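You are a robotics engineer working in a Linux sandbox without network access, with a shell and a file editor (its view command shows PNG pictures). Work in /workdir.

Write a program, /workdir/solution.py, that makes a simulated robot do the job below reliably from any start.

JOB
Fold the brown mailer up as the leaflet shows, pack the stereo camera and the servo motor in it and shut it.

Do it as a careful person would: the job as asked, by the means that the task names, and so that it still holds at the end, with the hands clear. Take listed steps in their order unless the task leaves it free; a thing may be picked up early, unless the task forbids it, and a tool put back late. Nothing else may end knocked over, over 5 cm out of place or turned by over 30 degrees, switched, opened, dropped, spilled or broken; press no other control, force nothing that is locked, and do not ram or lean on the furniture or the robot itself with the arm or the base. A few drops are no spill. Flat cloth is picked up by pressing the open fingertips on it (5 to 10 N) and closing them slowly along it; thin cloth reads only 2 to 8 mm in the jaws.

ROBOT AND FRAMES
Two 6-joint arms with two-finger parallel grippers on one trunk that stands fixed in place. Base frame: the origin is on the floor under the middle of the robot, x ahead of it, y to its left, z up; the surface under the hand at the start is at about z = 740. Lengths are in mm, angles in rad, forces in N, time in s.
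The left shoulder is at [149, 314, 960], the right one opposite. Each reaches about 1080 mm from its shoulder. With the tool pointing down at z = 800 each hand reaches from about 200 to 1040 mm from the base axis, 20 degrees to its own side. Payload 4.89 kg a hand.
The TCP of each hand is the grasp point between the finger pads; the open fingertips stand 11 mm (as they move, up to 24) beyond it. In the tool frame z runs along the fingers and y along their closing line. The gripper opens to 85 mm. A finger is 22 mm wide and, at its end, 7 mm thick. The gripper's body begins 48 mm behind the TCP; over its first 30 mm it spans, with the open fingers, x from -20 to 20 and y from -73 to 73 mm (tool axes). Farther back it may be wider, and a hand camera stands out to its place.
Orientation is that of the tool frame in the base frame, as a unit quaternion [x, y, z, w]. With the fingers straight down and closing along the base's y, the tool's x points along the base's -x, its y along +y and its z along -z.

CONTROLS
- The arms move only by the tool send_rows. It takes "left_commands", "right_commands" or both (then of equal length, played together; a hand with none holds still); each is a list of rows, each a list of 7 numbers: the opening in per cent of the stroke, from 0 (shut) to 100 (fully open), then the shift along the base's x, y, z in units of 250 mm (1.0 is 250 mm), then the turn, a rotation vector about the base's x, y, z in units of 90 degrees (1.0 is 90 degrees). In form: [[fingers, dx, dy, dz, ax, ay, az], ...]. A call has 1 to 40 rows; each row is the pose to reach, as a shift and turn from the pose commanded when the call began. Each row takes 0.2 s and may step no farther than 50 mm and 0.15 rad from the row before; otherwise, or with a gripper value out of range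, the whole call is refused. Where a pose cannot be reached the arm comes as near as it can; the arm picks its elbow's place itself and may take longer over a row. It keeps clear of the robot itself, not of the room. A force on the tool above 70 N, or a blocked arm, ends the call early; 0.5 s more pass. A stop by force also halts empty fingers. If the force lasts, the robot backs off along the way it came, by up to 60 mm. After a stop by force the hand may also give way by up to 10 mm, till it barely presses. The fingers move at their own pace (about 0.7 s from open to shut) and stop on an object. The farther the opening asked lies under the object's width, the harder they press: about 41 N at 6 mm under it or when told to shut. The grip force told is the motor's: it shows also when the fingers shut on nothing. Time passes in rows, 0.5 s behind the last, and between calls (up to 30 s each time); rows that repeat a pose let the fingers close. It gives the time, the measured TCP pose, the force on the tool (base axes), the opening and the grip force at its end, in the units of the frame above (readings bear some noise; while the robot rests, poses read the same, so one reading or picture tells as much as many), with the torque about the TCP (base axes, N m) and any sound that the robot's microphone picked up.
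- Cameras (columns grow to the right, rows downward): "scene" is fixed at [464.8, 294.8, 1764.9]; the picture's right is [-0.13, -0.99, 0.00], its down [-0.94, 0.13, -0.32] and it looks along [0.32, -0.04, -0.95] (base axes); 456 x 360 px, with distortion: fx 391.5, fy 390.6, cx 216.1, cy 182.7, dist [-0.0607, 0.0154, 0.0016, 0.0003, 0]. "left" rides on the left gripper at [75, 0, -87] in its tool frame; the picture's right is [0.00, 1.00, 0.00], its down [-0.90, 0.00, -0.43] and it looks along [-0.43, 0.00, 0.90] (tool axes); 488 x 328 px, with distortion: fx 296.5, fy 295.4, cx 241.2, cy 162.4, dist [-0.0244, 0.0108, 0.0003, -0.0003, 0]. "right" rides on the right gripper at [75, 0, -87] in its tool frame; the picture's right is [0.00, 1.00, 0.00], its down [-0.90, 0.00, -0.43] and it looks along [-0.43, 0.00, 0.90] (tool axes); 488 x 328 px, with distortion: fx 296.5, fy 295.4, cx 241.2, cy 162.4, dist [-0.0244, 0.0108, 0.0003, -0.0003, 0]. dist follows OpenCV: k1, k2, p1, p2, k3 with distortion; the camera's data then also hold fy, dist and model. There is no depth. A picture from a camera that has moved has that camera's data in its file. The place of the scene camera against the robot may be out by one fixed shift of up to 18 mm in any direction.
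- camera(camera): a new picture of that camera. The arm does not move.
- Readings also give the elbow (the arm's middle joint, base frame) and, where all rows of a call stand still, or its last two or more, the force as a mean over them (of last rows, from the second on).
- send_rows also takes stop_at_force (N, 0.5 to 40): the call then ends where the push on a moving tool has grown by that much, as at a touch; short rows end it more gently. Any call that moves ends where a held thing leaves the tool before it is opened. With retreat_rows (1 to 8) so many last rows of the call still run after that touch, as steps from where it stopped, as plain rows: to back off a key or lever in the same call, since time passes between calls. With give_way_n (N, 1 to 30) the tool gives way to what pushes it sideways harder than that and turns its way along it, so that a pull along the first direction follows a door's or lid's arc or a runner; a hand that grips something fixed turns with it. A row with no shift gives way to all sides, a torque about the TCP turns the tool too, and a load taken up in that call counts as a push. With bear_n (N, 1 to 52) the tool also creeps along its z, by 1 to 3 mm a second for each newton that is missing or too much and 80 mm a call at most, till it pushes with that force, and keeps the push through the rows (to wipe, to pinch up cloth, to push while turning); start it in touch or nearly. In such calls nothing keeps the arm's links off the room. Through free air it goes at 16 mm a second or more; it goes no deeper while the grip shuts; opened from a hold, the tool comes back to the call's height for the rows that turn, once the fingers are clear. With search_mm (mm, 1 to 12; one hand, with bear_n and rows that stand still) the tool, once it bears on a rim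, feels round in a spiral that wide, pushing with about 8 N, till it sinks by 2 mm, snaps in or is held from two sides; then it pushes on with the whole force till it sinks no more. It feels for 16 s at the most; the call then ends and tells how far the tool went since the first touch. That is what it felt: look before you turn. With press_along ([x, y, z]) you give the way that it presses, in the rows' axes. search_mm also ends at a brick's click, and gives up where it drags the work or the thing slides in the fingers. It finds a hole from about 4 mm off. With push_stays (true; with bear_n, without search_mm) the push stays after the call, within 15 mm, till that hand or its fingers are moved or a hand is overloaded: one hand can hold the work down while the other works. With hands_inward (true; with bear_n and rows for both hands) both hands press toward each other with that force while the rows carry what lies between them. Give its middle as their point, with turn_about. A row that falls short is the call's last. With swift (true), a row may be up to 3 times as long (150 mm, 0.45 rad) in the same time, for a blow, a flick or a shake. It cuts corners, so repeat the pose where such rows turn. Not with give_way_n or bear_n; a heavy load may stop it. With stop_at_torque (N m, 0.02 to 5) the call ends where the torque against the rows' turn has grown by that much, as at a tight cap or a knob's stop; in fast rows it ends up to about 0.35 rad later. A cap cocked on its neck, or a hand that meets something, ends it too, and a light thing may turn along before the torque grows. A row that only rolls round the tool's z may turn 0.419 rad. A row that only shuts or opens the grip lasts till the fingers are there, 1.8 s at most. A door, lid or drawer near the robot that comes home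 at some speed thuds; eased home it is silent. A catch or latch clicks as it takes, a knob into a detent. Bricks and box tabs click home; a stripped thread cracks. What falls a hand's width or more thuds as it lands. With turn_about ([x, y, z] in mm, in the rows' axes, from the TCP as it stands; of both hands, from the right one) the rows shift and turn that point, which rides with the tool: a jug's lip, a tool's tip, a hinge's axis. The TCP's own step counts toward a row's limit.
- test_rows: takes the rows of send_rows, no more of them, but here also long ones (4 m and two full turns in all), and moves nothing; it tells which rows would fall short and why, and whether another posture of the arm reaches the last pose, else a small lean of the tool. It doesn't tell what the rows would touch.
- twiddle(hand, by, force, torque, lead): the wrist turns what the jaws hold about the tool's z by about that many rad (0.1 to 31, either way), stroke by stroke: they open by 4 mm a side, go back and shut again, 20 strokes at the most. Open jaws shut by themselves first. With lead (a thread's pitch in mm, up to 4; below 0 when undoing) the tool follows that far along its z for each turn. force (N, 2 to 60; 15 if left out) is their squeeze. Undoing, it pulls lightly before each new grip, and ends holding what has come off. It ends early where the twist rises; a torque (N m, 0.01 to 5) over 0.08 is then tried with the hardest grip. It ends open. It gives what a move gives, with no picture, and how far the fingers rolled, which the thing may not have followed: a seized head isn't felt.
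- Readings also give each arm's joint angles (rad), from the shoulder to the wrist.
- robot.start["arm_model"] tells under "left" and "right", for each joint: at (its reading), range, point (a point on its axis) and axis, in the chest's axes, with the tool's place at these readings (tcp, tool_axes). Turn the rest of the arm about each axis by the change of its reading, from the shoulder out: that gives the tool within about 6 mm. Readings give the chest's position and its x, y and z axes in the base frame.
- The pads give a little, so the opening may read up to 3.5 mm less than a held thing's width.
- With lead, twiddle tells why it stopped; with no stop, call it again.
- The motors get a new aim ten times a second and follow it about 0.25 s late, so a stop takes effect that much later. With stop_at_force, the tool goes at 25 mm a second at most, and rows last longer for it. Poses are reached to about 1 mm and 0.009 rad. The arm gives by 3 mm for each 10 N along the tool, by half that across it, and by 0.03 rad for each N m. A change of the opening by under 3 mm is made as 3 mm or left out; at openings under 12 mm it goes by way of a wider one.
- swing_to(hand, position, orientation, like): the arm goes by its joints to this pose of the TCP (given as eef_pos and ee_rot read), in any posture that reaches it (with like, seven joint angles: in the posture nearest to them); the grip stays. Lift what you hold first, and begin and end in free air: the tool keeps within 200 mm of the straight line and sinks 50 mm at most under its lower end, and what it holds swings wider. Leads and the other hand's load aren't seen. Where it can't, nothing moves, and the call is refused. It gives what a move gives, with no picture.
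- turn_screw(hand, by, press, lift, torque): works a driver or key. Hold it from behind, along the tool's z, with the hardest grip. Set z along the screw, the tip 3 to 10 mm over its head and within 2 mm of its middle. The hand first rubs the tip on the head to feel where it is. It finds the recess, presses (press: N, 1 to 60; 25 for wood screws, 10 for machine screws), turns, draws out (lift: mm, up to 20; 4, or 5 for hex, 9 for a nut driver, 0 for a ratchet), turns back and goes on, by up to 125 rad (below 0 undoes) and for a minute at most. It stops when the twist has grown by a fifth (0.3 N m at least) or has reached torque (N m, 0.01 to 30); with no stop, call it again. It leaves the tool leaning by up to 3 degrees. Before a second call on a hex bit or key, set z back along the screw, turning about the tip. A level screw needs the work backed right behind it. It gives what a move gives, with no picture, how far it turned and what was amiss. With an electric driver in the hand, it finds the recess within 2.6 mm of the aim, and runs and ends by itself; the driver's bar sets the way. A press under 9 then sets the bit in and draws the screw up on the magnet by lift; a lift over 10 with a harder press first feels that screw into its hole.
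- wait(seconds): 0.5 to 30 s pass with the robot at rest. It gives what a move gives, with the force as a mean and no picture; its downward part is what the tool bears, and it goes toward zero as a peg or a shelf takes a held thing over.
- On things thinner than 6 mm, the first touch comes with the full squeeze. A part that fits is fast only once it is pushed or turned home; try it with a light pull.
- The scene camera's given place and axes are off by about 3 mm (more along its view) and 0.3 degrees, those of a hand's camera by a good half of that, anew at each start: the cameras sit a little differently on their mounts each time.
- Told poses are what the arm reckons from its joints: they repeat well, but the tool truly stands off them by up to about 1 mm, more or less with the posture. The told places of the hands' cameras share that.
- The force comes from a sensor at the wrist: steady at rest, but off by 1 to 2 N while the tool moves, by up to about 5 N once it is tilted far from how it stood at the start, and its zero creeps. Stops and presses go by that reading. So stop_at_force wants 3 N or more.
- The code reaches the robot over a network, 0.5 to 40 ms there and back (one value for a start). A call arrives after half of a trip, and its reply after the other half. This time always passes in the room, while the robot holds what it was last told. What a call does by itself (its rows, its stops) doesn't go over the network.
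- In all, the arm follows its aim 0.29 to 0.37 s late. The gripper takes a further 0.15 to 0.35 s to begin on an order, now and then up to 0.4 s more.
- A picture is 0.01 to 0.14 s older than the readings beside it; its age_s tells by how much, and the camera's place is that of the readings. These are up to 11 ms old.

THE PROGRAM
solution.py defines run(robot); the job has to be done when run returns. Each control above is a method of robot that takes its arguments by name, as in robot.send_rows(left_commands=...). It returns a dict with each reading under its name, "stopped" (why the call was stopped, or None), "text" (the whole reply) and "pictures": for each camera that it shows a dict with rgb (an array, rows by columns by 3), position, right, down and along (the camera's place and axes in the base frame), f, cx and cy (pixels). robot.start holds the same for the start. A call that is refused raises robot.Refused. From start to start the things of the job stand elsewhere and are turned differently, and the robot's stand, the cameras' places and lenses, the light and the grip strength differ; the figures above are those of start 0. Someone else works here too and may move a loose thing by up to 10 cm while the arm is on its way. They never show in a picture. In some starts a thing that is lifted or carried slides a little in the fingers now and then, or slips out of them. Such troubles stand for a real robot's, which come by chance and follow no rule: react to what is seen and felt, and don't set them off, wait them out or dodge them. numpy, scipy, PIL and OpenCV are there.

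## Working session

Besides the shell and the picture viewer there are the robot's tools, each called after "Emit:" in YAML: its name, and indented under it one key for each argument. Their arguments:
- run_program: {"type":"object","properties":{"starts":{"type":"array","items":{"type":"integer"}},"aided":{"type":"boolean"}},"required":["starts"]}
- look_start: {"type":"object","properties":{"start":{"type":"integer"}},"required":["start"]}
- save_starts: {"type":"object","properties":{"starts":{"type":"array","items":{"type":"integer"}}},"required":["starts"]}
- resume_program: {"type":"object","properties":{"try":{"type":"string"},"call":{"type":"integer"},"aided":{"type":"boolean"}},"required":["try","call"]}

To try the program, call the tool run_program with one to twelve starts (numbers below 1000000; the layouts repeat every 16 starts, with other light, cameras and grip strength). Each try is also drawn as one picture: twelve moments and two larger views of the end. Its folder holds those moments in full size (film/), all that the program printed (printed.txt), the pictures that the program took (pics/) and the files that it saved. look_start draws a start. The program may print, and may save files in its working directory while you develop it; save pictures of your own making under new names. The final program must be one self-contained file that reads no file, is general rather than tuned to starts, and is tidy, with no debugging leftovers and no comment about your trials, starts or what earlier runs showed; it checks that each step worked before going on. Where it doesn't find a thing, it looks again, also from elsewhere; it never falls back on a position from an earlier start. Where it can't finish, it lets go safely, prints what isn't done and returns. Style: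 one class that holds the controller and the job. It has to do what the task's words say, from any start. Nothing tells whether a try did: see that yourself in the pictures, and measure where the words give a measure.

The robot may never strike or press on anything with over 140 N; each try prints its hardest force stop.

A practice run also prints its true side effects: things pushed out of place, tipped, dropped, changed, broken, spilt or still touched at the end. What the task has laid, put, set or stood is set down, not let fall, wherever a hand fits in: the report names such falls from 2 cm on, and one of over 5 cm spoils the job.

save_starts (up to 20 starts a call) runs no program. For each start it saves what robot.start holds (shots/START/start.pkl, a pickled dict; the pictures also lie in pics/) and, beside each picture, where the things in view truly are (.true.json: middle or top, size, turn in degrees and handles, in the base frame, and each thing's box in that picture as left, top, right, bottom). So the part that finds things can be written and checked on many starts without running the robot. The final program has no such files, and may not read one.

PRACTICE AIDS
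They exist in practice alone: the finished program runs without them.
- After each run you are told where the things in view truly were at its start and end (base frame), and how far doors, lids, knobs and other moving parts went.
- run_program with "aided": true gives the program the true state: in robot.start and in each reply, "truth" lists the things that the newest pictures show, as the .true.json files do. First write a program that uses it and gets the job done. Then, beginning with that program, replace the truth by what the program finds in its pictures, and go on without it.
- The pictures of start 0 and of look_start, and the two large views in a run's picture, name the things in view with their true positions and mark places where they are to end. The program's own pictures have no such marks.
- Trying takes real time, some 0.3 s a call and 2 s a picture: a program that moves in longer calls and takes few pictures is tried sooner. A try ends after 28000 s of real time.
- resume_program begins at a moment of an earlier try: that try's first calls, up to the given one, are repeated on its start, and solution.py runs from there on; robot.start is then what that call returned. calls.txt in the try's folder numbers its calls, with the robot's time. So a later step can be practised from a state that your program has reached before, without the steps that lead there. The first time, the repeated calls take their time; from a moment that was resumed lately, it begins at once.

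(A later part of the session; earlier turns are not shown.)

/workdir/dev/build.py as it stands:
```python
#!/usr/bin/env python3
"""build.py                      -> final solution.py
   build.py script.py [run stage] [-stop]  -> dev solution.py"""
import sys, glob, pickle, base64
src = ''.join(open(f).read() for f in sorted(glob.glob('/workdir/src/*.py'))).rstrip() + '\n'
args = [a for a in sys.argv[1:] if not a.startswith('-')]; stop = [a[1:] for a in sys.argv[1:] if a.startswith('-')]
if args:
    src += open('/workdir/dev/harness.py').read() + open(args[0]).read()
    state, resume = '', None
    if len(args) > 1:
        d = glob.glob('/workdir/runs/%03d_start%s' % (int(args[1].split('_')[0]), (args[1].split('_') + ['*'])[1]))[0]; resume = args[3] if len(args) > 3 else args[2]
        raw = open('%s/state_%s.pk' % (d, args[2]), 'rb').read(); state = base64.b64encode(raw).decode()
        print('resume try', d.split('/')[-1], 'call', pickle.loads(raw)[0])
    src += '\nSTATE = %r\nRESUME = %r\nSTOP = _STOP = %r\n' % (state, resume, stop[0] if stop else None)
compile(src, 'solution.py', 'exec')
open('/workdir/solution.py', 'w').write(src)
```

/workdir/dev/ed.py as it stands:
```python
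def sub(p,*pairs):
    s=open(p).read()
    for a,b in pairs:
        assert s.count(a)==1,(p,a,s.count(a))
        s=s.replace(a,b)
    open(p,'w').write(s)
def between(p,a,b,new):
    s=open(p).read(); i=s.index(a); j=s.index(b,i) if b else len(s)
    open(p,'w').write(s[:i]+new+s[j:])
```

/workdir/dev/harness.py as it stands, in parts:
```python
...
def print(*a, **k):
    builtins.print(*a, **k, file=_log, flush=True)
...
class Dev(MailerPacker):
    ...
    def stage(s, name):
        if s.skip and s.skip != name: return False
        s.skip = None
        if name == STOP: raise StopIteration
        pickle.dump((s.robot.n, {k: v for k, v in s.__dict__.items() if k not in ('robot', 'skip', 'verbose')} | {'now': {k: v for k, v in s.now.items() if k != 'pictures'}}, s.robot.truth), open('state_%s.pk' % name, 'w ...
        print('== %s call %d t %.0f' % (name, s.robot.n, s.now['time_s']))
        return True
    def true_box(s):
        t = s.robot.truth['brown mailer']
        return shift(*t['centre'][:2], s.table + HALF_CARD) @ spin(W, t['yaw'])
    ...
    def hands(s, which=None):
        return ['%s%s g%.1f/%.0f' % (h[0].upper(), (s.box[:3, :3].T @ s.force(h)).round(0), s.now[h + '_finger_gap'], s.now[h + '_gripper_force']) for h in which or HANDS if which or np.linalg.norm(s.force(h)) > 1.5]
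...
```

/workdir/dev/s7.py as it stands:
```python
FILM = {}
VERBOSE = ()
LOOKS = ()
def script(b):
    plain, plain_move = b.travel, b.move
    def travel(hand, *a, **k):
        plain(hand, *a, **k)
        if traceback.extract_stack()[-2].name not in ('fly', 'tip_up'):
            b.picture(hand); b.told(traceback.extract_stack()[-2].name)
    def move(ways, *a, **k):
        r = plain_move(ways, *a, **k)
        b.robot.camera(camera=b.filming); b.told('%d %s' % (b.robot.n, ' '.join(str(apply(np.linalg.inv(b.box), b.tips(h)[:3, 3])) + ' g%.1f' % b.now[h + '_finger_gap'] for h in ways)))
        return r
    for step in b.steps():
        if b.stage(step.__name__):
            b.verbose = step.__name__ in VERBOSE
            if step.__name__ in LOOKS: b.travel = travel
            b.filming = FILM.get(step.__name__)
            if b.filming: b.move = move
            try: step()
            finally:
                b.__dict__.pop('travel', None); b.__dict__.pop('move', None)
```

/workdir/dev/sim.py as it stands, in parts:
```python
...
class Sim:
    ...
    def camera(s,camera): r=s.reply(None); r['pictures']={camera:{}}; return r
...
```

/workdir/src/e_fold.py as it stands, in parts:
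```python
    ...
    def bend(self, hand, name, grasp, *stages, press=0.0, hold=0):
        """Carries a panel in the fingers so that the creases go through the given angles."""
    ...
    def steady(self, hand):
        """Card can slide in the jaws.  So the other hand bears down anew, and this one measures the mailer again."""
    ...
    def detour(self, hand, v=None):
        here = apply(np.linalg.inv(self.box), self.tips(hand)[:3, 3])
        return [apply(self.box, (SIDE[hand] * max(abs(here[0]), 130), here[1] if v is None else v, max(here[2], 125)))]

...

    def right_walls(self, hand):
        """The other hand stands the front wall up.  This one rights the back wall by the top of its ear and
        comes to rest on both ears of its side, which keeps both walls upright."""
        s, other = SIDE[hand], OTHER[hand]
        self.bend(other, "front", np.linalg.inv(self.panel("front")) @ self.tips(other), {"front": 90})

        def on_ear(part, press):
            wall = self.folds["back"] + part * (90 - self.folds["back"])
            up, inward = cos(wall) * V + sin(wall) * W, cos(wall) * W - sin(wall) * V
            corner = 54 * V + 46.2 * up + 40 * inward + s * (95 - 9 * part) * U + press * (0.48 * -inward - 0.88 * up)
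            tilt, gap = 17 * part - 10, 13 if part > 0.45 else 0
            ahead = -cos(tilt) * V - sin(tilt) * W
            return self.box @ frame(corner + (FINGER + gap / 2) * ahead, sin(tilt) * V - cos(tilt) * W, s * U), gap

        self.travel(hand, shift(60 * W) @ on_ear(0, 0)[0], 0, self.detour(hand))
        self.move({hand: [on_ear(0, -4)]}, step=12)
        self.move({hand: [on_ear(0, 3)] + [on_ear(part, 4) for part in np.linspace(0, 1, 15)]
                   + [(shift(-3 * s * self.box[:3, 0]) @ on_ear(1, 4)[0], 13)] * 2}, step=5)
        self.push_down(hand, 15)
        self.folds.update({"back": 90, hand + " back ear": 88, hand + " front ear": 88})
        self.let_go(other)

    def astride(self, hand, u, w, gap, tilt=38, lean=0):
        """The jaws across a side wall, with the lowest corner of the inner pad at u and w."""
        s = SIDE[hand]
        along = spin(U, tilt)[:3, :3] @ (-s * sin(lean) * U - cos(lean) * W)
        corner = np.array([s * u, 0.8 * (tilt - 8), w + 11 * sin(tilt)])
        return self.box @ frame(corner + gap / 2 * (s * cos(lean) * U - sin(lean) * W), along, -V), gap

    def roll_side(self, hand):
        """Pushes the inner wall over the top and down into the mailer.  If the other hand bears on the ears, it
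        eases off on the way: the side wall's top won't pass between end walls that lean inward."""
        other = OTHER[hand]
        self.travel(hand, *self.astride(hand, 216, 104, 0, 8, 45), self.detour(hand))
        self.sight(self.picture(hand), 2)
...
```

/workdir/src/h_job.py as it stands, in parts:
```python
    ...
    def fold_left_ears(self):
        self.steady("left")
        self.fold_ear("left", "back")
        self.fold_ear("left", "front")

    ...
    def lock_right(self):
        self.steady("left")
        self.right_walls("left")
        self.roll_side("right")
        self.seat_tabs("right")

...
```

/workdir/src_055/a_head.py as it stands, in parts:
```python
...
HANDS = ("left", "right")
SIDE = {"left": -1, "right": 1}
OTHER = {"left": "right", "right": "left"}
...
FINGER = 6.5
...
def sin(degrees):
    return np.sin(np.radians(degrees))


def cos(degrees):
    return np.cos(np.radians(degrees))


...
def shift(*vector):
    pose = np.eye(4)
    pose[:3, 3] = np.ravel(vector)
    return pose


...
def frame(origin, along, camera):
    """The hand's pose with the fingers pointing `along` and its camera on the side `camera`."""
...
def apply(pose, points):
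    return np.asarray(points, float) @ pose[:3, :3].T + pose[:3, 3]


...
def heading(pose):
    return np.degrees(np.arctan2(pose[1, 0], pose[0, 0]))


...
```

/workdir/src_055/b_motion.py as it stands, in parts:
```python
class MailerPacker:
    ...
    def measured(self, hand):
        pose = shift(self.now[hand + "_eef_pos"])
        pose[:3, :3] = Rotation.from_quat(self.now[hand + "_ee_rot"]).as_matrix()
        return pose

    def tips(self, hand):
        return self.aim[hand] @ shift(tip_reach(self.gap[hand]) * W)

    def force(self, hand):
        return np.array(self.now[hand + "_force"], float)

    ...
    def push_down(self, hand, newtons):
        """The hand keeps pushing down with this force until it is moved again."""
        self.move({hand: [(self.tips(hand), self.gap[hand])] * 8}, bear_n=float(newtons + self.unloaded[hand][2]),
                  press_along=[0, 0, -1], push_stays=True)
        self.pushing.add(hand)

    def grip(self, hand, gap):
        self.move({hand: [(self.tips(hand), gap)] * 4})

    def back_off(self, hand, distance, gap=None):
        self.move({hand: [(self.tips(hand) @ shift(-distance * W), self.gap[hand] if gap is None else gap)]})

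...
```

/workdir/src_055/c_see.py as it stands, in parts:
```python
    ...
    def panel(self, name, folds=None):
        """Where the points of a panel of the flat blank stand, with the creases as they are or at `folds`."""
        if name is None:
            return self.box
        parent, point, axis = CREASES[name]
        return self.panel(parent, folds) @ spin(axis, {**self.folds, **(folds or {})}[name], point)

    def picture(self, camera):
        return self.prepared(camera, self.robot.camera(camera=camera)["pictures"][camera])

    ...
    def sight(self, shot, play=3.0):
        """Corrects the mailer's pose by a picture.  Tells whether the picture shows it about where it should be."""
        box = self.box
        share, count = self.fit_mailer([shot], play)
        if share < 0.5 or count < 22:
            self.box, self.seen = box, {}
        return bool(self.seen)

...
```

View /tmp/m.png

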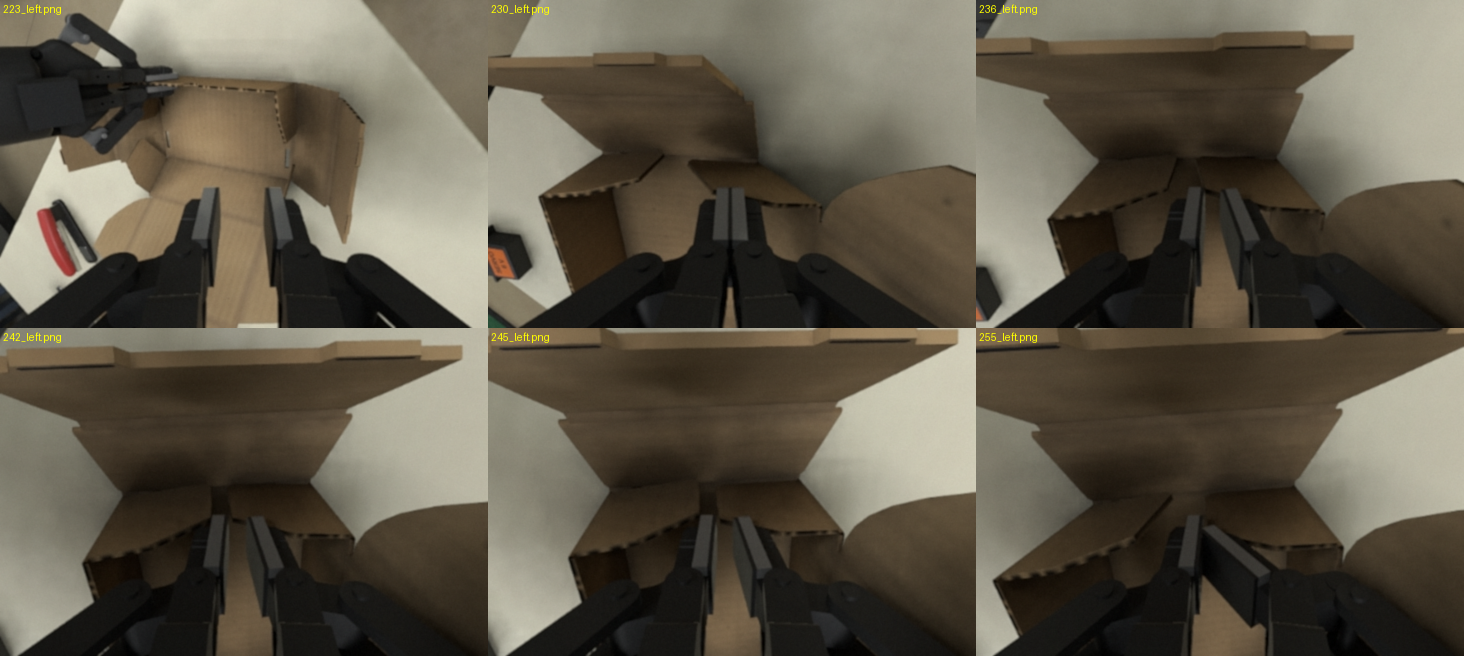

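```bash
cd /workdir && cat > dev/s9.py <<'EOF'
def cop(b, hand, zero):
    F = b.force(hand) - b.unloaded[hand]; T = 1000 * (np.array(b.now[hand + '_torque']) - zero)
    T = T - np.cross(b.tips(hand)[:3, 3] - b.aim[hand][:3, 3], F)
    return (b.box[:3, :3].T @ T)[0] / max(1, F[2]), b.box[:3, :3].T @ F, b.now[hand + '_torque']
def note(b, tag=''):
    c = cop(b, 'left', b.zero)
    t = {}
    for cam in ('left', 'right'):
        b.robot.camera(camera=cam); t.update(b.robot.seen)
    g = lambda n: t.get('brown mailer ' + n, {}).get('now', np.nan)
    D = np.linalg.inv(b.box) @ b.true_box()
    print('%s %d f%.1f b%.1f lfe%.0f lbe%.0f' % (tag, b.robot.n, g('front wall'), g('back wall'), g('left front ear'), g('left back ear')),
          'd', D[:2, 3], '%.1f' % heading(D), apply(np.linalg.inv(b.true_box()), b.tips('left')[:3, 3]), *b.hands(HANDS), 'cop %.1f' % c[0], c[1], c[2])
def script(b):
    if b.stage('lock_right'):
        hand, other, s = 'left', 'right', -1
        b.zero = np.zeros(3)
        b.bend(other, "front", np.linalg.inv(b.panel("front")) @ b.tips(other), {"front": 90})
        for dv in (0, 4, -4):
            b.steady('left')
            def on_ear(part, press):
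                wall = b.folds["back"] + part * (90 - b.folds["back"])
                up, inward = cos(wall) * V + sin(wall) * W, cos(wall) * W - sin(wall) * V
                corner = dv * V + 54 * V + 46.2 * up + 40 * inward + s * (95 - 9 * part) * U + press * (0.48 * -inward - 0.88 * up)
                tilt, gap = 17 * part - 10, 13 if part > 0.45 else 0
                ahead = -cos(tilt) * V - sin(tilt) * W
                return b.box @ frame(corner + (FINGER + gap / 2) * ahead, sin(tilt) * V - cos(tilt) * W, s * U), gap
            b.travel(hand, shift(60 * W) @ on_ear(0, 0)[0], 0, b.detour(hand))
            b.zero = np.array(b.now['left_torque'])
            box = b.box; b.sight(b.picture(hand), 2); b.box = box
            note(b, 'dv %d' % dv)
            b.move({hand: [on_ear(0, -4)]}, step=12)
            b.move({hand: [on_ear(0, 3)] + [on_ear(part, 4) for part in np.linspace(0, 1, 15)]
                   + [(shift(-3 * s * b.box[:3, 0]) @ on_ear(1, 4)[0], 13)] * 2}, step=5)
            note(b, 'path')
            for _ in range(4):
                b.push_down(hand, 15); c = cop(b, hand, b.zero)[0]; note(b, 'push')
                if abs(c) < 6: break
                b.aim[hand] = b.measured(hand)
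                b.move({hand: [(shift(-2 * np.sign(c) * b.box[:3, 1]) @ b.tips(hand), 13)] * 2})
            b.grip(other, 26); note(b, 'open')
            b.grip(other, 0); note(b, 'shut')
            b.back_off(hand, 70); note(b, 'off')
EOF
python3 dev/build.py dev/s9.py 64_21 lock_right
```

```text
resume try 064_start21 call 179
```

Emit:
resume_program:
  try: "064_start21"
  call: 179
  aided: true

```text
start 21: the program ran to its end; ended at 533 s after 102 calls; force stops 0; side effects: parts mailer front is still touched; parts mailer right inner is still touched; picture: runs/066_start21/film.png
truly, at the start (base frame, mm): brown mailer middle [798.0, 286.0, 741.0], turned -86.0 degrees; stereo camera middle [1058.0, 537.0, 750.0], turned -126.0 degrees; brown mailer inside top [802.0, 286.0, 743.0], turned -86.0 degrees; servo motor middle [604.0, 68.0, 749.0], turned -168.0 degrees; brown mailer right front ear middle [724.0, 172.0, 741.0], turned to -0.0 degrees (shut 90.0, open 0.0); brown mailer left front ear middle [708.0, 388.0, 741.0], turned to -0.0 degrees (shut 90.0, open 0.0); brown mailer right inner wall middle [811.0, 103.0, 741.0], turned to 0.0 degrees (shut 90.0, open 0.0); brown mailer right wall top middle [809.0, 135.0, 741.0], turned to 0.0 degrees (shut 90.0, open 0.0); brown mailer left inner wall middle [785.0, 469.0, 741.0], turned to 0.0 degrees (shut 90.0, open 0.0); brown mailer right outer wall middle [807.0, 168.0, 741.0], turned to -0.0 degrees (shut 90.0, open 0.0)
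truly, at the end (base frame, mm): brown mailer middle [545.0, -27.0, 742.0], turned -89.0 degrees; stereo camera middle [1058.0, 537.0, 750.0], turned -126.0 degrees; brown mailer inside top [549.0, -27.0, 744.0], turned -89.0 degrees; servo motor middle [369.0, -48.0, 749.0], turned 90.0 degrees; brown mailer right front ear middle [515.0, -115.0, 772.0], turned to 82.2 degrees (shut 90.0, open 0.0); brown mailer front wall middle [490.0, -27.0, 772.0], turned to 87.7 degrees (shut 90.0, open 0.0); brown mailer right outer wall middle [547.0, -138.0, 761.0], turned to 38.6 degrees (shut 90.0, open 0.0); brown mailer left front ear middle [512.0, 62.0, 772.0], turned to 79.9 degrees (shut 90.0, open 0.0); brown mailer right wall top middle [547.0, -164.0, 781.0], turned to 0.6 degrees (shut 90.0, open 0.0); brown mailer left inner wall middle [543.0, 133.0, 801.0], turned to 29.4 degrees (shut 90.0, open 0.0); brown mailer right back ear middle [591.0, -117.0, 776.0], turned to 74.5 degrees (shut 90.0, open 0.0); brown mailer left back ear middle [588.0, 65.0, 776.0], turned to 74.8 degrees (shut 90.0, open 0.0); brown mailer left wall top middle [543.0, 116.0, 774.0], turned to -0.8 degrees (shut 90.0, open 0.0); brown mailer left outer wall middle [543.0, 87.0, 757.0], turned to 30.5 degrees (shut 90.0, open 0.0); brown mailer right inner wall middle [548.0, -178.0, 810.0], turned to 27.0 degrees (shut 90.0, open 0.0); brown mailer left lid wing middle [644.0, 73.0, 843.0], turned to -1.1 degrees (shut 90.0, open 0.0)
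truly, parts that move: brown mailer right front ear turns from 90 (shut) to 0 (open) degrees: -0 at the start, -0 to 87.3 on the way, 82.2 at the end; brown mailer left front ear turns from 90 (shut) to 0 (open) degrees: -0 at the start, -0 to 87.6 on the way, 79.9 at the end; brown mailer right inner wall turns from 90 (shut) to 0 (open) degrees: 0 at the start, 0 to 27.6 on the way, 27 at the end; brown mailer right wall top turns from 90 (shut) to 0 (open) degrees: 0 at the start, 0 to 0.6 on the way, 0.6 at the end; brown mailer left inner wall turns from 90 (shut) to 0 (open) degrees: 0 at the start, 0 to 29.4 on the way, 29.4 at the end; brown mailer right outer wall turns from 90 (shut) to 0 (open) degrees: -0 at the start, -0 to 40.9 on the way, 38.6 at the end; brown mailer front wall turns from 90 (shut) to 0 (open) degrees: 67.5 at the start, 67.5 to 91.8 on the way, 87.7 at the end; brown mailer left wall top turns from 90 (shut) to 0 (open) degrees: -0.9 at the start, -0.9 to -0.8 on the way, -0.8 at the end
```

```bash
cd /workdir && cat runs/066_start21/log.txt | cut -c1-220
```

```text
== lock_right call 179 t 434
  fit184 steady l 0.80/144 moved [ 1.7 -0.2  1.3] err [ 2.6  1.9 -0.7]  |
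  fit186 script l 0.85/97 moved [-2.5 -0.3  0.4] err [ 0.   1.6 -0.3]  |
dv 0 188 f88.0 bnan lfenan lbe75 d [-2.5 -2. ] 0.7 [-91.9  46.4 122.1] L[-0.  0.  0.] g0.0/17 R[ 0. -1.  8.] g3.6/17 cop 0.0 [0. 0. 0.] [-0.05, -0.01, 0.0]
path 192 f88.1 b89.6 lfe87 lbe91 d [-3.5 -2. ] 0.7 [-79.4   5.9  41.1] L[-2. -1.  8.] g13.2/0 R[1. 0. 8.] g3.6/17 cop 12.4 [-1.6 -1.1  7.6] [0.0, -0.1, 0.02]
push 195 f88.6 b90.5 lfe88 lbe91 d [-3.5 -2. ] 0.7 [-79.4   5.9  41.1] L[-0. -2. 15.] g14.1/0 R[-2.  0.  8.] g3.9/17 cop 1.9 [ 0.1 -1.7 14.6] [0.04, -0.04, 0.02]
open 198 f91.8 b92.5 lfe87 lbe91 d [-2.5 -2. ] 0.7 [-80.4   5.9  41.1] L[-0. -1. 14.] g14.7/0 R[-1.  1.  0.] g26.1/0 cop 11.6 [-0.1 -1.1 14.2] [-0.02, -0.19, 0.03]
shut 201 f88.7 b92.1 lfe87 lbe91 d [-2.5 -2. ] 0.7 [-80.4   5.9  41.1] L[-1. -0. 15.] g13.2/0 R[-2.  4. -1.] g3.9/17 cop -3.9 [-0.8 -0.2 15.2] [0.03, 0.01, -0.05]
off 204 f87.9 bnan lfe83 lbe75 d [-2.5 -3. ] 0.7 [-80.6  -2.  102.7] L[ 0. -0. -1.] g12.0/0 R[-1.  2.  3.] g3.6/16 cop 61.5 [ 0.5 -0.3 -1.2] [0.06, -0.06, 0.03]
  fit208 steady l 0.86/149 moved [-1.5 -1.3  0.4] err [ 1.1  1.6 -0.3]  |b67
  fit210 script l 0.83/103 moved [-1.4  0.1  0.5] err [-0.3  1.7  0.3]  |
dv 4 212 f88.3 bnan lfenan lbe75 d [-1.1 -1.7] 0.3 [-93.7  35.4 119.4] L[-0.  0.  0.] g0.0/16 R[-1.  0.  8.] g3.9/17 cop 0.0 [0. 0. 0.] [-0.08, 0.01, 0.01]
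path 216 f88.3 b90.4 lfe84 lbe91 d [-1.1 -1.7] 0.3 [-81.9   9.   41.1] L[-2. -1.  8.] g14.1/0 R[-0.  0.  8.] g3.9/17 cop 12.4 [-1.6 -1.6  7.7] [-0.06, -0.07, 0.09]
push 219 f88.3 b92.5 lfe84 lbe92 d [-1.1 -1.7] 0.3 [-81.9   9.   41.1] L[ 1. -4. 12.] g15.6/2 R[-1.  1.  8.] g3.9/17 cop 26.3 [ 1.2 -4.5 12.3] [0.03, -0.24, 0.0]
push 223 f88.2 b92.5 lfe83 lbe92 d [-1.1 -1.7] 0.3 [-81.1   7.7  38. ] L[ 1. -0. 15.] g16.8/4 R[-1.  0.  8.] g3.9/17 cop 14.8 [ 1.5 -0.7 15. ] [0.1, -0.24, 0.0]
push 227 f88.2 b92.5 lfe83 lbe92 d [-1.1 -1.7] 0.3 [-81.1   7.7  35.5] L[ 1.  2. 15.] g16.8/3 R[-0.  0.  8.] g3.9/18 cop 16.3 [ 1.1  1.4 14.7] [0.07, -0.31, 0.0]
push 231 f88.1 b92.5 lfe82 lbe91 d [-1.1 -1.7] 0.3 [-81.5   6.6  35.5] L[ 0.  4. 16.] g15.9/2 R[-0.  0.  8.] g3.9/17 cop 11.5 [ 0.5  4.1 16.3] [0.04, -0.33, -0.04]
   [233] stopped in row 2 (left hand): the held thing left the tool; the commanded pose is now the measured one
open 236 f67.8 b89.0 lfe75 lbe88 d [-0.9 12.3] -1.7 [-81.4 -11.2  35.3] L[-0. -1.  1.] g13.5/0 R[-1.  1.  0.] g26.1/0 cop 190.6 [ 0.4 -1.3  0.6] [0.02, -0.15, 0.03]
shut 239 f84.2 b88.7 lfe74 lbe86 d [-0.   5.3] -3.7 [-82.3  -7.1  35.3] L[-1. -3.  5.] g13.2/0 R[-3.  7.  4.] g3.9/18 cop 31.1 [-0.1 -3.8  4.7] [-0.01, -0.06, 0.02]
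off 242 f87.0 bnan lfe73 lbe75 d [-1.1  0.3] -1.7 [-81.8  -9.1 104.6] L[-0. -0. -0.] g13.5/0 R[0. 2. 5.] g3.6/16 cop 52.5 [ 0.2 -0.4 -0.6] [-0.02, -0.03, 0.0]
  fit248 steady l 0.84/148 moved [-0.2  2.  -0.5] err [1.8 1.6 0.2]  |
  fit250 script l 0.85/81 moved [-0.3 -1.7 -0.3] err [ 1.6 -0.  -0.1]  |
dv -4 252 f88.1 b66.9 lfe75 lbe75 d [-1.8 -1.6] -0.2 [-93.3  26.4 119.4] L[-1. -0.  0.] g0.0/15 R[-0. -1.  8.] g3.9/17 cop 0.0 [0. 0. 0.] [-0.1, -0.06, 0.01]
path 256 f88.4 b88.8 lfe81 lbe90 d [-1.8 -1.6] -0.2 [-81.2   0.4  41.1] L[-2. -1.  8.] g13.5/0 R[ 1. -0.  8.] g3.9/17 cop -13.2 [-1.3 -0.7  8.1] [-0.01, 0.04, 0.01]
push 259 f88.1 b92.5 lfe82 lbe90 d [-1.8 -1.6] -0.2 [-81.2   0.4  41.1] L[-0. -0. 11.] g14.7/0 R[2. 1. 8.] g3.9/17 cop 15.4 [ 0.8 -0.2 11.2] [0.0, -0.26, -0.05]
push 263 f87.9 b92.6 lfe81 lbe90 d [-1.8 -1.6] -0.2 [-80.5   0.4  39.6] L[ 0.  1. 14.] g15.3/0 R[2. 1. 8.] g3.9/17 cop 7.8 [ 0.8  1.3 14.4] [0.03, -0.25, -0.02]
push 267 f87.8 b92.6 lfe81 lbe90 d [-1.8 -1.6] -0.2 [-80.8  -0.4  39. ] L[-3.  1. 14.] g15.3/0 R[2. 1. 8.] g3.9/16 cop 12.6 [-2.   1.3 14.4] [0.06, -0.32, 0.03]
push 271 f87.5 b92.6 lfe81 lbe90 d [-1.8 -2.6] -0.2 [-80.6  -1.1  39.2] L[-1.  2. 14.] g14.7/0 R[ 2. -0.  8.] g3.9/17 cop 9.5 [ 0.2  2.5 14.1] [0.03, -0.3, -0.02]
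open 275 f87.9 b92.6 lfe81 lbe90 d [-1.8 -1.6] -0.2 [-80.6  -4.2  39. ] L[ 0.  1. 14.] g15.3/0 R[-1.  0.  1.] g26.1/0 cop -0.3 [ 0.9  1.2 14.1] [0.1, -0.13, 0.01]
shut 278 f88.1 b92.6 lfe81 lbe90 d [-1.8 -2.6] -0.2 [-80.6  -3.2  39. ] L[-1. -1. 15.] g15.3/0 R[-2.  4. -0.] g3.9/16 cop 8.7 [ 0.2 -0.6 14.7] [0.11, -0.22, -0.01]
off 281 f87.7 bnan lfe80 lbe75 d [-1.8 -3.6] 0.8 [-80.7 -10.2 108.4] L[ 0. -0. -1.] g12.0/0 R[-1.  1.  3.] g3.6/17 cop -16.8 [ 0.9 -0.  -0.8] [0.04, -0.04, 0.02]
== end call 281 t 533
```

```bash
cd /workdir && cat dev/off.py dev/v_looks.py; tail -5 runs/066_start21/calls.txt; ls runs/066_start21/pics | grep left.png | tr '\n' ' '
```

```text
"""offline helpers: the real class without a robot"""
import glob, pickle, json, sys, time
exec(''.join(open(f).read() for f in sorted(glob.glob('/workdir/src/*.py'))))
np.set_printoptions(precision=1, suppress=True, linewidth=200)
from PIL import Image
class Fake:
    def __init__(s, n): s.start = pickle.load(open(f'/workdir/shots/{n}/start.pkl', 'rb'))
def make(n):
    b = MailerPacker(Fake(n)); d = json.load(open(f'/workdir/shots/{n}/pics/000_scene.true.json'))
    b.truth = {x['name']: x for x in (d.get('things', d) if isinstance(d, dict) else d)}
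    return b
def tbox(t): return shift(*t['centre'][:2], 741.5) @ spin(W, t['yaw'])
def err(b, T):
    D = np.linalg.inv(T) @ b.box; return np.r_[D[:2, 3], heading(D)]
def shot(b, f):
    d = json.load(open(f.replace('.png', '.json'))); d['rgb'] = np.array(Image.open(f).convert('RGB'))
    return b.prepared(f.split('_')[-1][:-4], d)
def draw(b, sh, k=0, z=2):
    im = cv2.resize(np.clip(sh['rgb'] * 190, 0, 255).astype(np.uint8), None, fx=z, fy=z, interpolation=cv2.INTER_CUBIC)
    old = b.folds; b.folds = {**old, **getattr(b, 'seen', {})}
    for n, c in OUTLINES.items():
        cv2.polylines(im, [np.round(np.clip((b.pixels(sh, apply(b.panel(n), c)) + .5) * z - .5, -3000, 3000) * 8).astype(np.int32)], True, (0, 90, 255), 1, cv2.LINE_AA, 3)
    for n, (m, at, nr) in b.edges[k][0].items():
        r = ((b.pixels(sh, apply(b.panel(n), m)) - at) * nr).sum(1)
        for p, e in zip(at, r): cv2.circle(im, tuple(np.round((p + .5) * z - .5).astype(int)), 2, (0, 255, 0) if abs(e) < 1.5 else (255, 0, 0), -1)
    b.folds = old
    return im
def sheet(ims, cols, f='/workdir/pics/m.png'):
    h, w = max(i.shape[0] for i in ims), max(i.shape[1] for i in ims); out = np.zeros((h * -(-len(ims) // cols), w * cols, 3), np.uint8)
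    for k, i in enumerate(ims): out[k // cols * h:k // cols * h + i.shape[0], k % cols * w:k % cols * w + i.shape[1]] = i
    Image.fromarray(out).save(f)
"""v_looks.py glob [draw]: refit the saved looks from a disturbed start"""
exec(open('/workdir/dev/off.py').read())
src=open('/workdir/dev/harness.py').read(); exec(src[src.index('SHORT ='):src.index('DEFAULTS')])
b=make(0); ims=[]; rng=np.random.default_rng(1)
for f in sorted(glob.glob('/workdir/runs/'+sys.argv[1])):
    d=pickle.load(open(f,'rb')); t=d['truth']; who=[w for w in d['who'] if w not in ('script','run','<module>','picture','travel')]
    if 'brown mailer' not in t or (len(sys.argv)>2 and not re.search(sys.argv[2],' '.join(who))): continue
    sh=dict(d['shot']); sh['rgb']=sh['rgb'].astype(np.float32); b.mounts=d['mounts']; b.folds=d['folds']; T=tbox(t['brown mailer'])
    tf={TRUE[n[13:]]:x['now'] for n,x in t.items() if n[13:] in TRUE}; o=[]
    for k in range(2):
        b.box=T@nudge(np.r_[(3,-3)[k],(2,-3)[k],0,0,0,(1.5,-1.5)[k]]); r=b.fit_mailer([sh],3); o.append(err(b,T))
    print(f[-6:-3],sh['camera'][0],'/'.join(who[-2:])[:26],'%.2f/%d'%r,*o,'sd',b.doubt[:3],' '.join('%s%d/%d'%(SHORT[k],a,tf[k]) for k,a in b.seen.items() if k in tf and abs(a-tf[k])>4))
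    im=draw(b,sh,z=1); cv2.putText(im,f[-6:-3],(3,15),0,.5,(255,255,0)); ims.append(im)
if len(sys.argv)>3: sheet(ims[:16],int(sys.argv[3]))
277 532.2 s camera
278 532.2 s camera
279 533.3 s send_rows
280 533.3 s camera
281 533.3 s camera
223_left.png 225_left.png 226_left.png 230_left.png 233_left.png 236_left.png 240_left.png 243_left.png 248_left.png 250_left.png 251_left.png 255_left.png 258_left.png 263_left.png 267_left.png 271_left.png 276_left.png 279_left.png 282_left.png 289_left.png 292_left.png 293_left.png 297_left.png 300_left.png 304_left.png 308_left.png 312_left.png 316_left.png 319_left.png 322_left.png 
```

```bash
cd /workdir && cat > dev/s9.py <<'EOF'
def note(b, tag=''):
    t = {}
    for cam in ('left', 'right'):
        b.robot.camera(camera=cam); t.update(b.robot.seen)
    g = lambda n: t.get('brown mailer ' + n, {}).get('now', np.nan)
    D = np.linalg.inv(b.box) @ b.true_box()
    print('%s %d f%.1f b%.1f lfe%.0f lbe%.0f lo%.0f' % (tag, b.robot.n, g('front wall'), g('back wall'), g('left front ear'), g('left back ear'), g('left outer wall')),
          'd', D[:2, 3], '%.1f' % heading(D), apply(np.linalg.inv(b.true_box()), b.tips('left')[:3, 3]), *b.hands(HANDS))
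def script(b):
    if b.stage('lock_right'):
        hand, other, s = 'left', 'right', -1
        for du, dv in ((0, -6), (0, 5), (0, 0), (3, 3), (-3, -3), (0, 9), (0, -11)):
            b.bend(other, "front", np.linalg.inv(b.panel("front")) @ b.tips(other), {"front": 92})
            b.steady('left')
            def on_ear(part, press):
                wall = b.folds["back"] + part * (90 - b.folds["back"])
                up, inward = cos(wall) * V + sin(wall) * W, cos(wall) * W - sin(wall) * V
                corner = du * U + dv * V + 54 * V + 46.2 * up + 40 * inward + s * (98 - 9 * part) * U + press * (0.48 * -inward - 0.88 * up)
                tilt, gap = 14 * part - 10, 18 if part > 0.45 else 0
                ahead = -cos(tilt) * V - sin(tilt) * W
                return b.box @ frame(corner + (FINGER + gap / 2) * ahead, sin(tilt) * V - cos(tilt) * W, s * U), gap
            b.travel(hand, shift(60 * W) @ on_ear(0, 0)[0], 0, b.detour(hand))
            b.sight(b.picture(hand), 2)
            b.move({hand: [on_ear(0, -4)]}, step=12)
            b.move({hand: [on_ear(0, 3)] + [on_ear(part, 4) for part in np.linspace(0, 1, 15)]
                   + [(shift(-3 * s * b.box[:3, 0]) @ on_ear(1, 4)[0], 18)] * 2}, step=5)
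            b.push_down(hand, 15); note(b, 'du %d dv %d' % (du, dv))
            b.grip(other, 26); note(b, 'open')
            folds = dict(b.folds); box = b.box
            b.folds.update({'front': 84, 'back': 84, 'left front ear': 84, 'left back ear': 86})
            b.sight(b.picture(hand), 3); print('   seen', {k: round(v) for k, v in b.seen.items()}); b.folds = folds; b.box = box
            b.grip(other, 0)
            b.back_off(hand, 70); b.folds['back'] = 65
EOF
python3 dev/build.py dev/s9.py 64_21 lock_right
```

```text
resume try 064_start21 call 179
```

Emit:
resume_program:
  try: "064_start21"
  call: 179
  aided: true

```text
start 21: the program ran to its end; ended at 614 s after 127 calls; force stops 0; side effects: parts mailer is still touched; parts mailer front is still touched; parts mailer right inner is still touched; picture: runs/067_start21/film.png
truly, at the start (base frame, mm): brown mailer middle [798.0, 286.0, 741.0], turned -86.0 degrees; stereo camera middle [1058.0, 537.0, 750.0], turned -126.0 degrees; brown mailer inside top [802.0, 286.0, 743.0], turned -86.0 degrees; servo motor middle [604.0, 68.0, 749.0], turned -168.0 degrees; brown mailer right front ear middle [724.0, 172.0, 741.0], turned to -0.0 degrees (shut 90.0, open 0.0); brown mailer left front ear middle [708.0, 388.0, 741.0], turned to -0.0 degrees (shut 90.0, open 0.0); brown mailer right inner wall middle [811.0, 103.0, 741.0], turned to 0.0 degrees (shut 90.0, open 0.0); brown mailer right wall top middle [809.0, 135.0, 741.0], turned to 0.0 degrees (shut 90.0, open 0.0); brown mailer left inner wall middle [785.0, 469.0, 741.0], turned to 0.0 degrees (shut 90.0, open 0.0); brown mailer right outer wall middle [807.0, 168.0, 741.0], turned to -0.0 degrees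 (shut 90.0, open 0.0)
truly, at the end (base frame, mm): brown mailer middle [543.0, -26.0, 741.0], turned -86.0 degrees; stereo camera middle [1058.0, 537.0, 750.0], turned -126.0 degrees; brown mailer inside top [547.0, -26.0, 743.0], turned -86.0 degrees; servo motor middle [369.0, -48.0, 749.0], turned 90.0 degrees; brown mailer right front ear middle [518.0, -115.0, 770.0], turned to 85.2 degrees (shut 90.0, open 0.0); brown mailer front wall middle [489.0, -30.0, 771.0], turned to 90.2 degrees (shut 90.0, open 0.0); brown mailer right outer wall middle [550.0, -138.0, 760.0], turned to 37.8 degrees (shut 90.0, open 0.0); brown mailer left inner wall middle [534.0, 124.0, 809.0], turned to 29.4 degrees (shut 90.0, open 0.0); brown mailer left front ear middle [508.0, 58.0, 770.0], turned to 85.3 degrees (shut 90.0, open 0.0); brown mailer left wall top middle [535.0, 111.0, 780.0], turned to -0.8 degrees (shut 90.0, open 0.0); brown mailer left back ear middle [583.0, 68.0, 777.0], turned to 74.1 degrees (shut 90.0, open 0.0); brown mailer right wall top middle [552.0, -164.0, 780.0], turned to 0.7 degrees (shut 90.0, open 0.0); brown mailer left outer wall middle [536.0, 85.0, 760.0], turned to 38.5 degrees (shut 90.0, open 0.0); brown mailer right back ear middle [594.0, -115.0, 777.0], turned to 74.5 degrees (shut 90.0, open 0.0); brown mailer left lid wing middle [640.0, 78.0, 842.0], turned to -0.4 degrees (shut 90.0, open 0.0); brown mailer right inner wall middle [553.0, -179.0, 808.0], turned to 26.6 degrees (shut 90.0, open 0.0)
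truly, parts that move: brown mailer right front ear turns from 90 (shut) to 0 (open) degrees: -0 at the start, -0 to 87.8 on the way, 85.2 at the end; brown mailer left front ear turns from 90 (shut) to 0 (open) degrees: -0 at the start, -0 to 96.8 on the way, 85.3 at the end; brown mailer right inner wall turns from 90 (shut) to 0 (open) degrees: 0 at the start, 0 to 28 on the way, 26.6 at the end; brown mailer right wall top turns from 90 (shut) to 0 (open) degrees: 0 at the start, 0 to 0.7 on the way, 0.7 at the end; brown mailer left inner wall turns from 90 (shut) to 0 (open) degrees: 0 at the start, 0 to 29.4 on the way, 29.4 at the end; brown mailer right outer wall turns from 90 (shut) to 0 (open) degrees: -0 at the start, -0 to 40.9 on the way, 37.8 at the end; brown mailer front wall turns from 90 (shut) to 0 (open) degrees: 67.5 at the start, 67.5 to 92.6 on the way, 90.2 at the end; brown mailer left wall top turns from 90 (shut) to 0 (open) degrees: -0.9 at the start, -0.9 to -0.8 on the way, -0.8 at the end
```

```bash
cd /workdir && cat runs/067_start21/log.txt | cut -c1-220
```

```text
== lock_right call 179 t 434
  fit184 steady l 0.82/150 moved [-0.6 -0.8  3. ] err [ 2.3  1.3 -0. ]  |lfe84 rfe84
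  fit186 script l 0.81/92 moved [-1.4 -0.5  0.4] err [1.  1.7 0.4]  |rfe84
du 0 dv -6 191 f89.7 bnan lfe91 lbe75 lo41 d [-1.  -1.7] -0.4 [-85.   -4.3  41.6] L[-1.  0.  6.] g22.8/0 R[2. 2. 9.] g4.5/18
open 194 f92.5 b66.6 lfe91 lbe75 lo41 d [-1.  -2.7] 0.6 [-85.   -1.9  41.6] L[-1.  1. 14.] g24.0/2 R[-1.  0.  0.] g26.1/0
  fit195 script l 0.94/67 moved [-0.1 -2.   0.5] err [ 0.9  0.7 -0.2]  |b66 lbe74 rfe87
   seen {'front': 92, 'back': 67, 'lid': 0, 'tuck': 0, 'left wing': 0, 'left outer': 40, 'left top': 0, 'left inner': 30, 'right wing': 0, 'right top': 0}
  fit201 steady l 0.83/149 moved [ 1.4 -0.9  0.3] err [ 1.4  1.8 -0.4]  |lfe85 rfe85
  fit203 script l 0.85/100 moved [-1.1 -0.3  0.4] err [0.3 1.6 0. ]  |rfe85
du 0 dv 5 208 f90.2 b90.5 lfe86 lbe93 lo41 d [-0.3 -1.6] -0.0 [-85.7   7.   41.6] L[-1. -2. 14.] g20.1/0 R[-1.  2.  5.] g4.8/18
open 211 f90.6 b90.6 lfe86 lbe93 lo40 d [-0.3 -1.6] -0.0 [-85.7   7.   41.6] L[ 0. -1. 15.] g20.1/1 R[-1.  1.  0.] g26.1/0
  fit212 script l 0.93/79 moved [ 0.2 -0.6 -0.5] err [ 0.4  1.  -0.4]  |rbe85 rfe85
   seen {'front': 91, 'back': 92, 'lid': 0, 'tuck': 0, 'left wing': 0, 'left outer': 39, 'left top': 0, 'left inner': 30, 'right wing': 0, 'right top': 0}
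  fit220 steady l 0.85/153 moved [ 1.3 -0.1 -0.4] err [ 1.6  1.4 -0.4]  |lfe85 rfe85
  fit222 script l 0.85/101 moved [-1.6  0.1  0.5] err [0.  1.6 0.1]  |rfe84
du 0 dv 0 227 f90.3 b88.7 lfe91 lbe91 lo40 d [-1.  -1.5] -0.1 [-85.    1.8  41.6] L[-0. -1. 15.] g19.5/0 R[-2.  3.  7.] g4.5/18
open 230 f92.5 b90.7 lfe91 lbe91 lo40 d [-0.  -1.6] -0.1 [-86.    1.8  41.6] L[-0. -2. 15.] g20.4/0 R[-1. -0.  0.] g26.1/0
  fit231 script l 0.93/79 moved [-0.1 -0.4 -0.3] err [-0.1  1.2 -0.2]  |rbe86 rfe87
   seen {'front': 93, 'back': 92, 'lid': 0, 'tuck': 0, 'left wing': 0, 'left outer': 39, 'left top': 0, 'left inner': 30, 'right wing': 0, 'right top': 0}
  fit238 steady l 0.83/151 moved [ 1.6 -0.5 -0.3] err [ 1.7  2.1 -0.2]  |lfe85 rfe85
  fit240 script l 0.88/105 moved [-1.6 -0.2  0.5] err [0.1 1.9 0.4]  |rfe85
du 3 dv 3 245 f90.6 b89.9 lfe90 lbe91 lo40 d [-0.1 -1.9] -0.4 [-83.    4.8  41.6] L[-2. -1. 14.] g18.9/0 R[-0.  2.  6.] g4.5/18
open 248 f92.5 b91.2 lfe90 lbe91 lo40 d [-0.1 -1.9] -0.4 [-83.    4.8  41.6] L[-3. -1. 15.] g20.4/1 R[-1. -0.  0.] g26.1/0
  fit249 script l 0.94/76 moved [ 0.4 -0.3 -0.3] err [0.4 1.6 0. ]  |rbe86 rfe87
   seen {'front': 93, 'back': 92, 'lid': 0, 'tuck': 0, 'left wing': 0, 'left outer': 39, 'left top': 0, 'left inner': 29, 'right wing': 0, 'right top': 0}
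  fit257 steady l 0.85/149 moved [ 1.6  0.1 -0.4] err [ 1.7  2.  -0. ]  |lfe85 rfe85
  fit259 script l 0.86/101 moved [-1.   0.2  0.5] err [0.7 2.2 0.5]  |rfe85
du -3 dv -3 264 f90.9 b88.2 lfe92 lbe89 lo40 d [-0.7 -1.1] -0.5 [-88.3  -2.1  41.6] L[-0. -2. 13.] g19.5/0 R[-2.  1. 10.] g4.8/18
open 267 f92.5 b90.5 lfe92 lbe90 lo40 d [-0.7 -1.1] -0.5 [-88.3  -2.1  41.6] L[-2. -2. 14.] g19.2/0 R[-1.  1. -0.] g26.1/0
  fit268 script l 0.90/75 moved [ 0.4 -0.6 -0.6] err [ 1.1  0.5 -0.2]  |rbe85 rfe87
   seen {'front': 93, 'back': 91, 'lid': 0, 'tuck': 0, 'left wing': 0, 'left outer': 39, 'left top': 0, 'left inner': 30, 'right wing': 0, 'right top': 0}
  fit275 steady l 0.82/146 moved [ 1.6  0.1 -0.6] err [ 2.3  2.3 -0.2]  |lfe85 rfe84
  fit277 script l 0.83/100 moved [-1.8 -0.   0.6] err [0.4 2.3 0.4]  |rfe84
du 0 dv 9 282 f89.9 b88.6 lfe85 lbe93 lo40 d [-0.5 -2.3] -0.4 [-85.6  11.1  41.6] L[-1. -0. 11.] g20.4/1 R[ 0. -1.  8.] g4.8/17
open 285 f90.3 b88.6 lfe85 lbe93 lo39 d [-0.4 -1.3] -0.4 [-85.7  10.1  41.6] L[ 1. -0. 15.] g20.7/0 R[-0. -1.  2.] g25.5/0
  fit286 script l 0.86/69 moved [ 1.3 -0.7 -0.3] err [1.7 0.5 0.1]  |rfe85
   seen {'front': 90, 'back': 89, 'lid': 0, 'tuck': 0, 'left wing': 0, 'left outer': 37, 'left top': 0, 'left inner': 30, 'right wing': 0, 'right top': 0}
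  fit293 steady l 0.82/148 moved [ 1.  -0.3 -0.3] err [1.5 2.  0.1]  |lfe84 rfe84
  fit295 script l 0.87/96 moved [-0.3 -0.3  0.2] err [1.2 1.7 0.3]  |lfe84 rfe84
du 0 dv -11 300 f90.7 b64.8 lfe96 lbe74 lo38 d [-1.2 -1.6] -0.3 [-84.8  -9.3  41.6] L[ 1. -1.  7.] g24.0/1 R[ 1.  0. 11.] g4.8/18
open 303 f92.6 b64.5 lfe97 lbe74 lo38 d [-2.1 -0.6] 1.7 [-84.1  -7.4  41.6] L[-0.  0. 15.] g24.9/10 R[-2. -0.  4.] g27.3/0
  fit304 script l 0.93/64 moved [-1.2  0.4  1.2] err [ 0.9  1.  -0.5]  |b64 lbe74 lfe96 rfe87
   seen {'front': 93, 'back': 65, 'lid': 0, 'tuck': 0, 'left wing': 0, 'left outer': 38, 'left top': 0, 'left inner': 30, 'right wing': 0, 'right top': 0}
== end call 306 t 614
```

```bash
cd /workdir && rm -rf src_064 && cp -r src src_064 && cat > /tmp/e.py <<'EOF'
exec(open('/workdir/dev/ed.py').read())
between('src/e_fold.py', '    def right_walls(self, hand):', '    def astride(', '''    def right_walls(self, hand):
        """The other hand stands the front wall up.  This one rights the back wall by the top of its ear and
        comes to rest on both ears of its side, which keeps both walls upright."""
        s, other = SIDE[hand], OTHER[hand]

        def on_ear(part, press):
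            wall = self.folds["back"] + part * (90 - self.folds["back"])
            up, inward = cos(wall) * V + sin(wall) * W, cos(wall) * W - sin(wall) * V
            corner = 54 * V + 47.3 * up + 38 * inward + s * (98 - 9 * part) * U + press * (0.48 * -inward - 0.88 * up)
            tilt, gap = 14 * part - 10, 18 if part > 0.45 else 0
            ahead = -cos(tilt) * V - sin(tilt) * W
            return self.box @ frame(corner + (FINGER + gap / 2) * ahead, sin(tilt) * V - cos(tilt) * W, s * U), gap

        self.bend(other, "front", np.linalg.inv(self.panel("front")) @ self.tips(other), {"front": 92})
        self.folds.update({side + " front ear": 84 for side in HANDS})
        for _ in range(3):
            self.steady(hand)
            self.travel(hand, shift(60 * W) @ on_ear(0, 0)[0], 0, self.detour(hand))
            self.sight(self.picture(hand), 2)
            self.move({hand: [on_ear(0, -4)]}, step=12)
            self.move({hand: [on_ear(0, 3)] + [on_ear(part, 4) for part in np.linspace(0, 1, 15)]
                       + [(shift(-3 * s * self.box[:3, 0]) @ on_ear(1, 4)[0], 18)] * 2}, step=5)
            self.push_down(hand, 15)
            self.grip(other, 26)
            self.folds.update({"front": 84, "back": 84, hand + " back ear": 86})
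            if self.sight(self.picture(hand), 3) and min(self.seen.get(wall, 0) for wall in ("front", "back")) > 82:
                self.folds.update({"front": 90, "back": 90, hand + " back ear": 88, hand + " front ear": 88})
                return self.back_off(other, 80)
            self.grip(other, 0)
            self.back_off(hand, 70)
            self.folds.update({"front": 91, "back": 62, hand + " back ear": 75})
        raise RuntimeError("the front and back walls don't stay upright")

''')
sub('src/h_job.py', ('''        self.steady("left")
        self.right_walls("left")''', '''        self.right_walls("left")'''))
EOF
python3 /tmp/e.py && python3 dev/build.py dev/s7.py 64_21 lock_right
```

```text
resume try 064_start21 call 179
```

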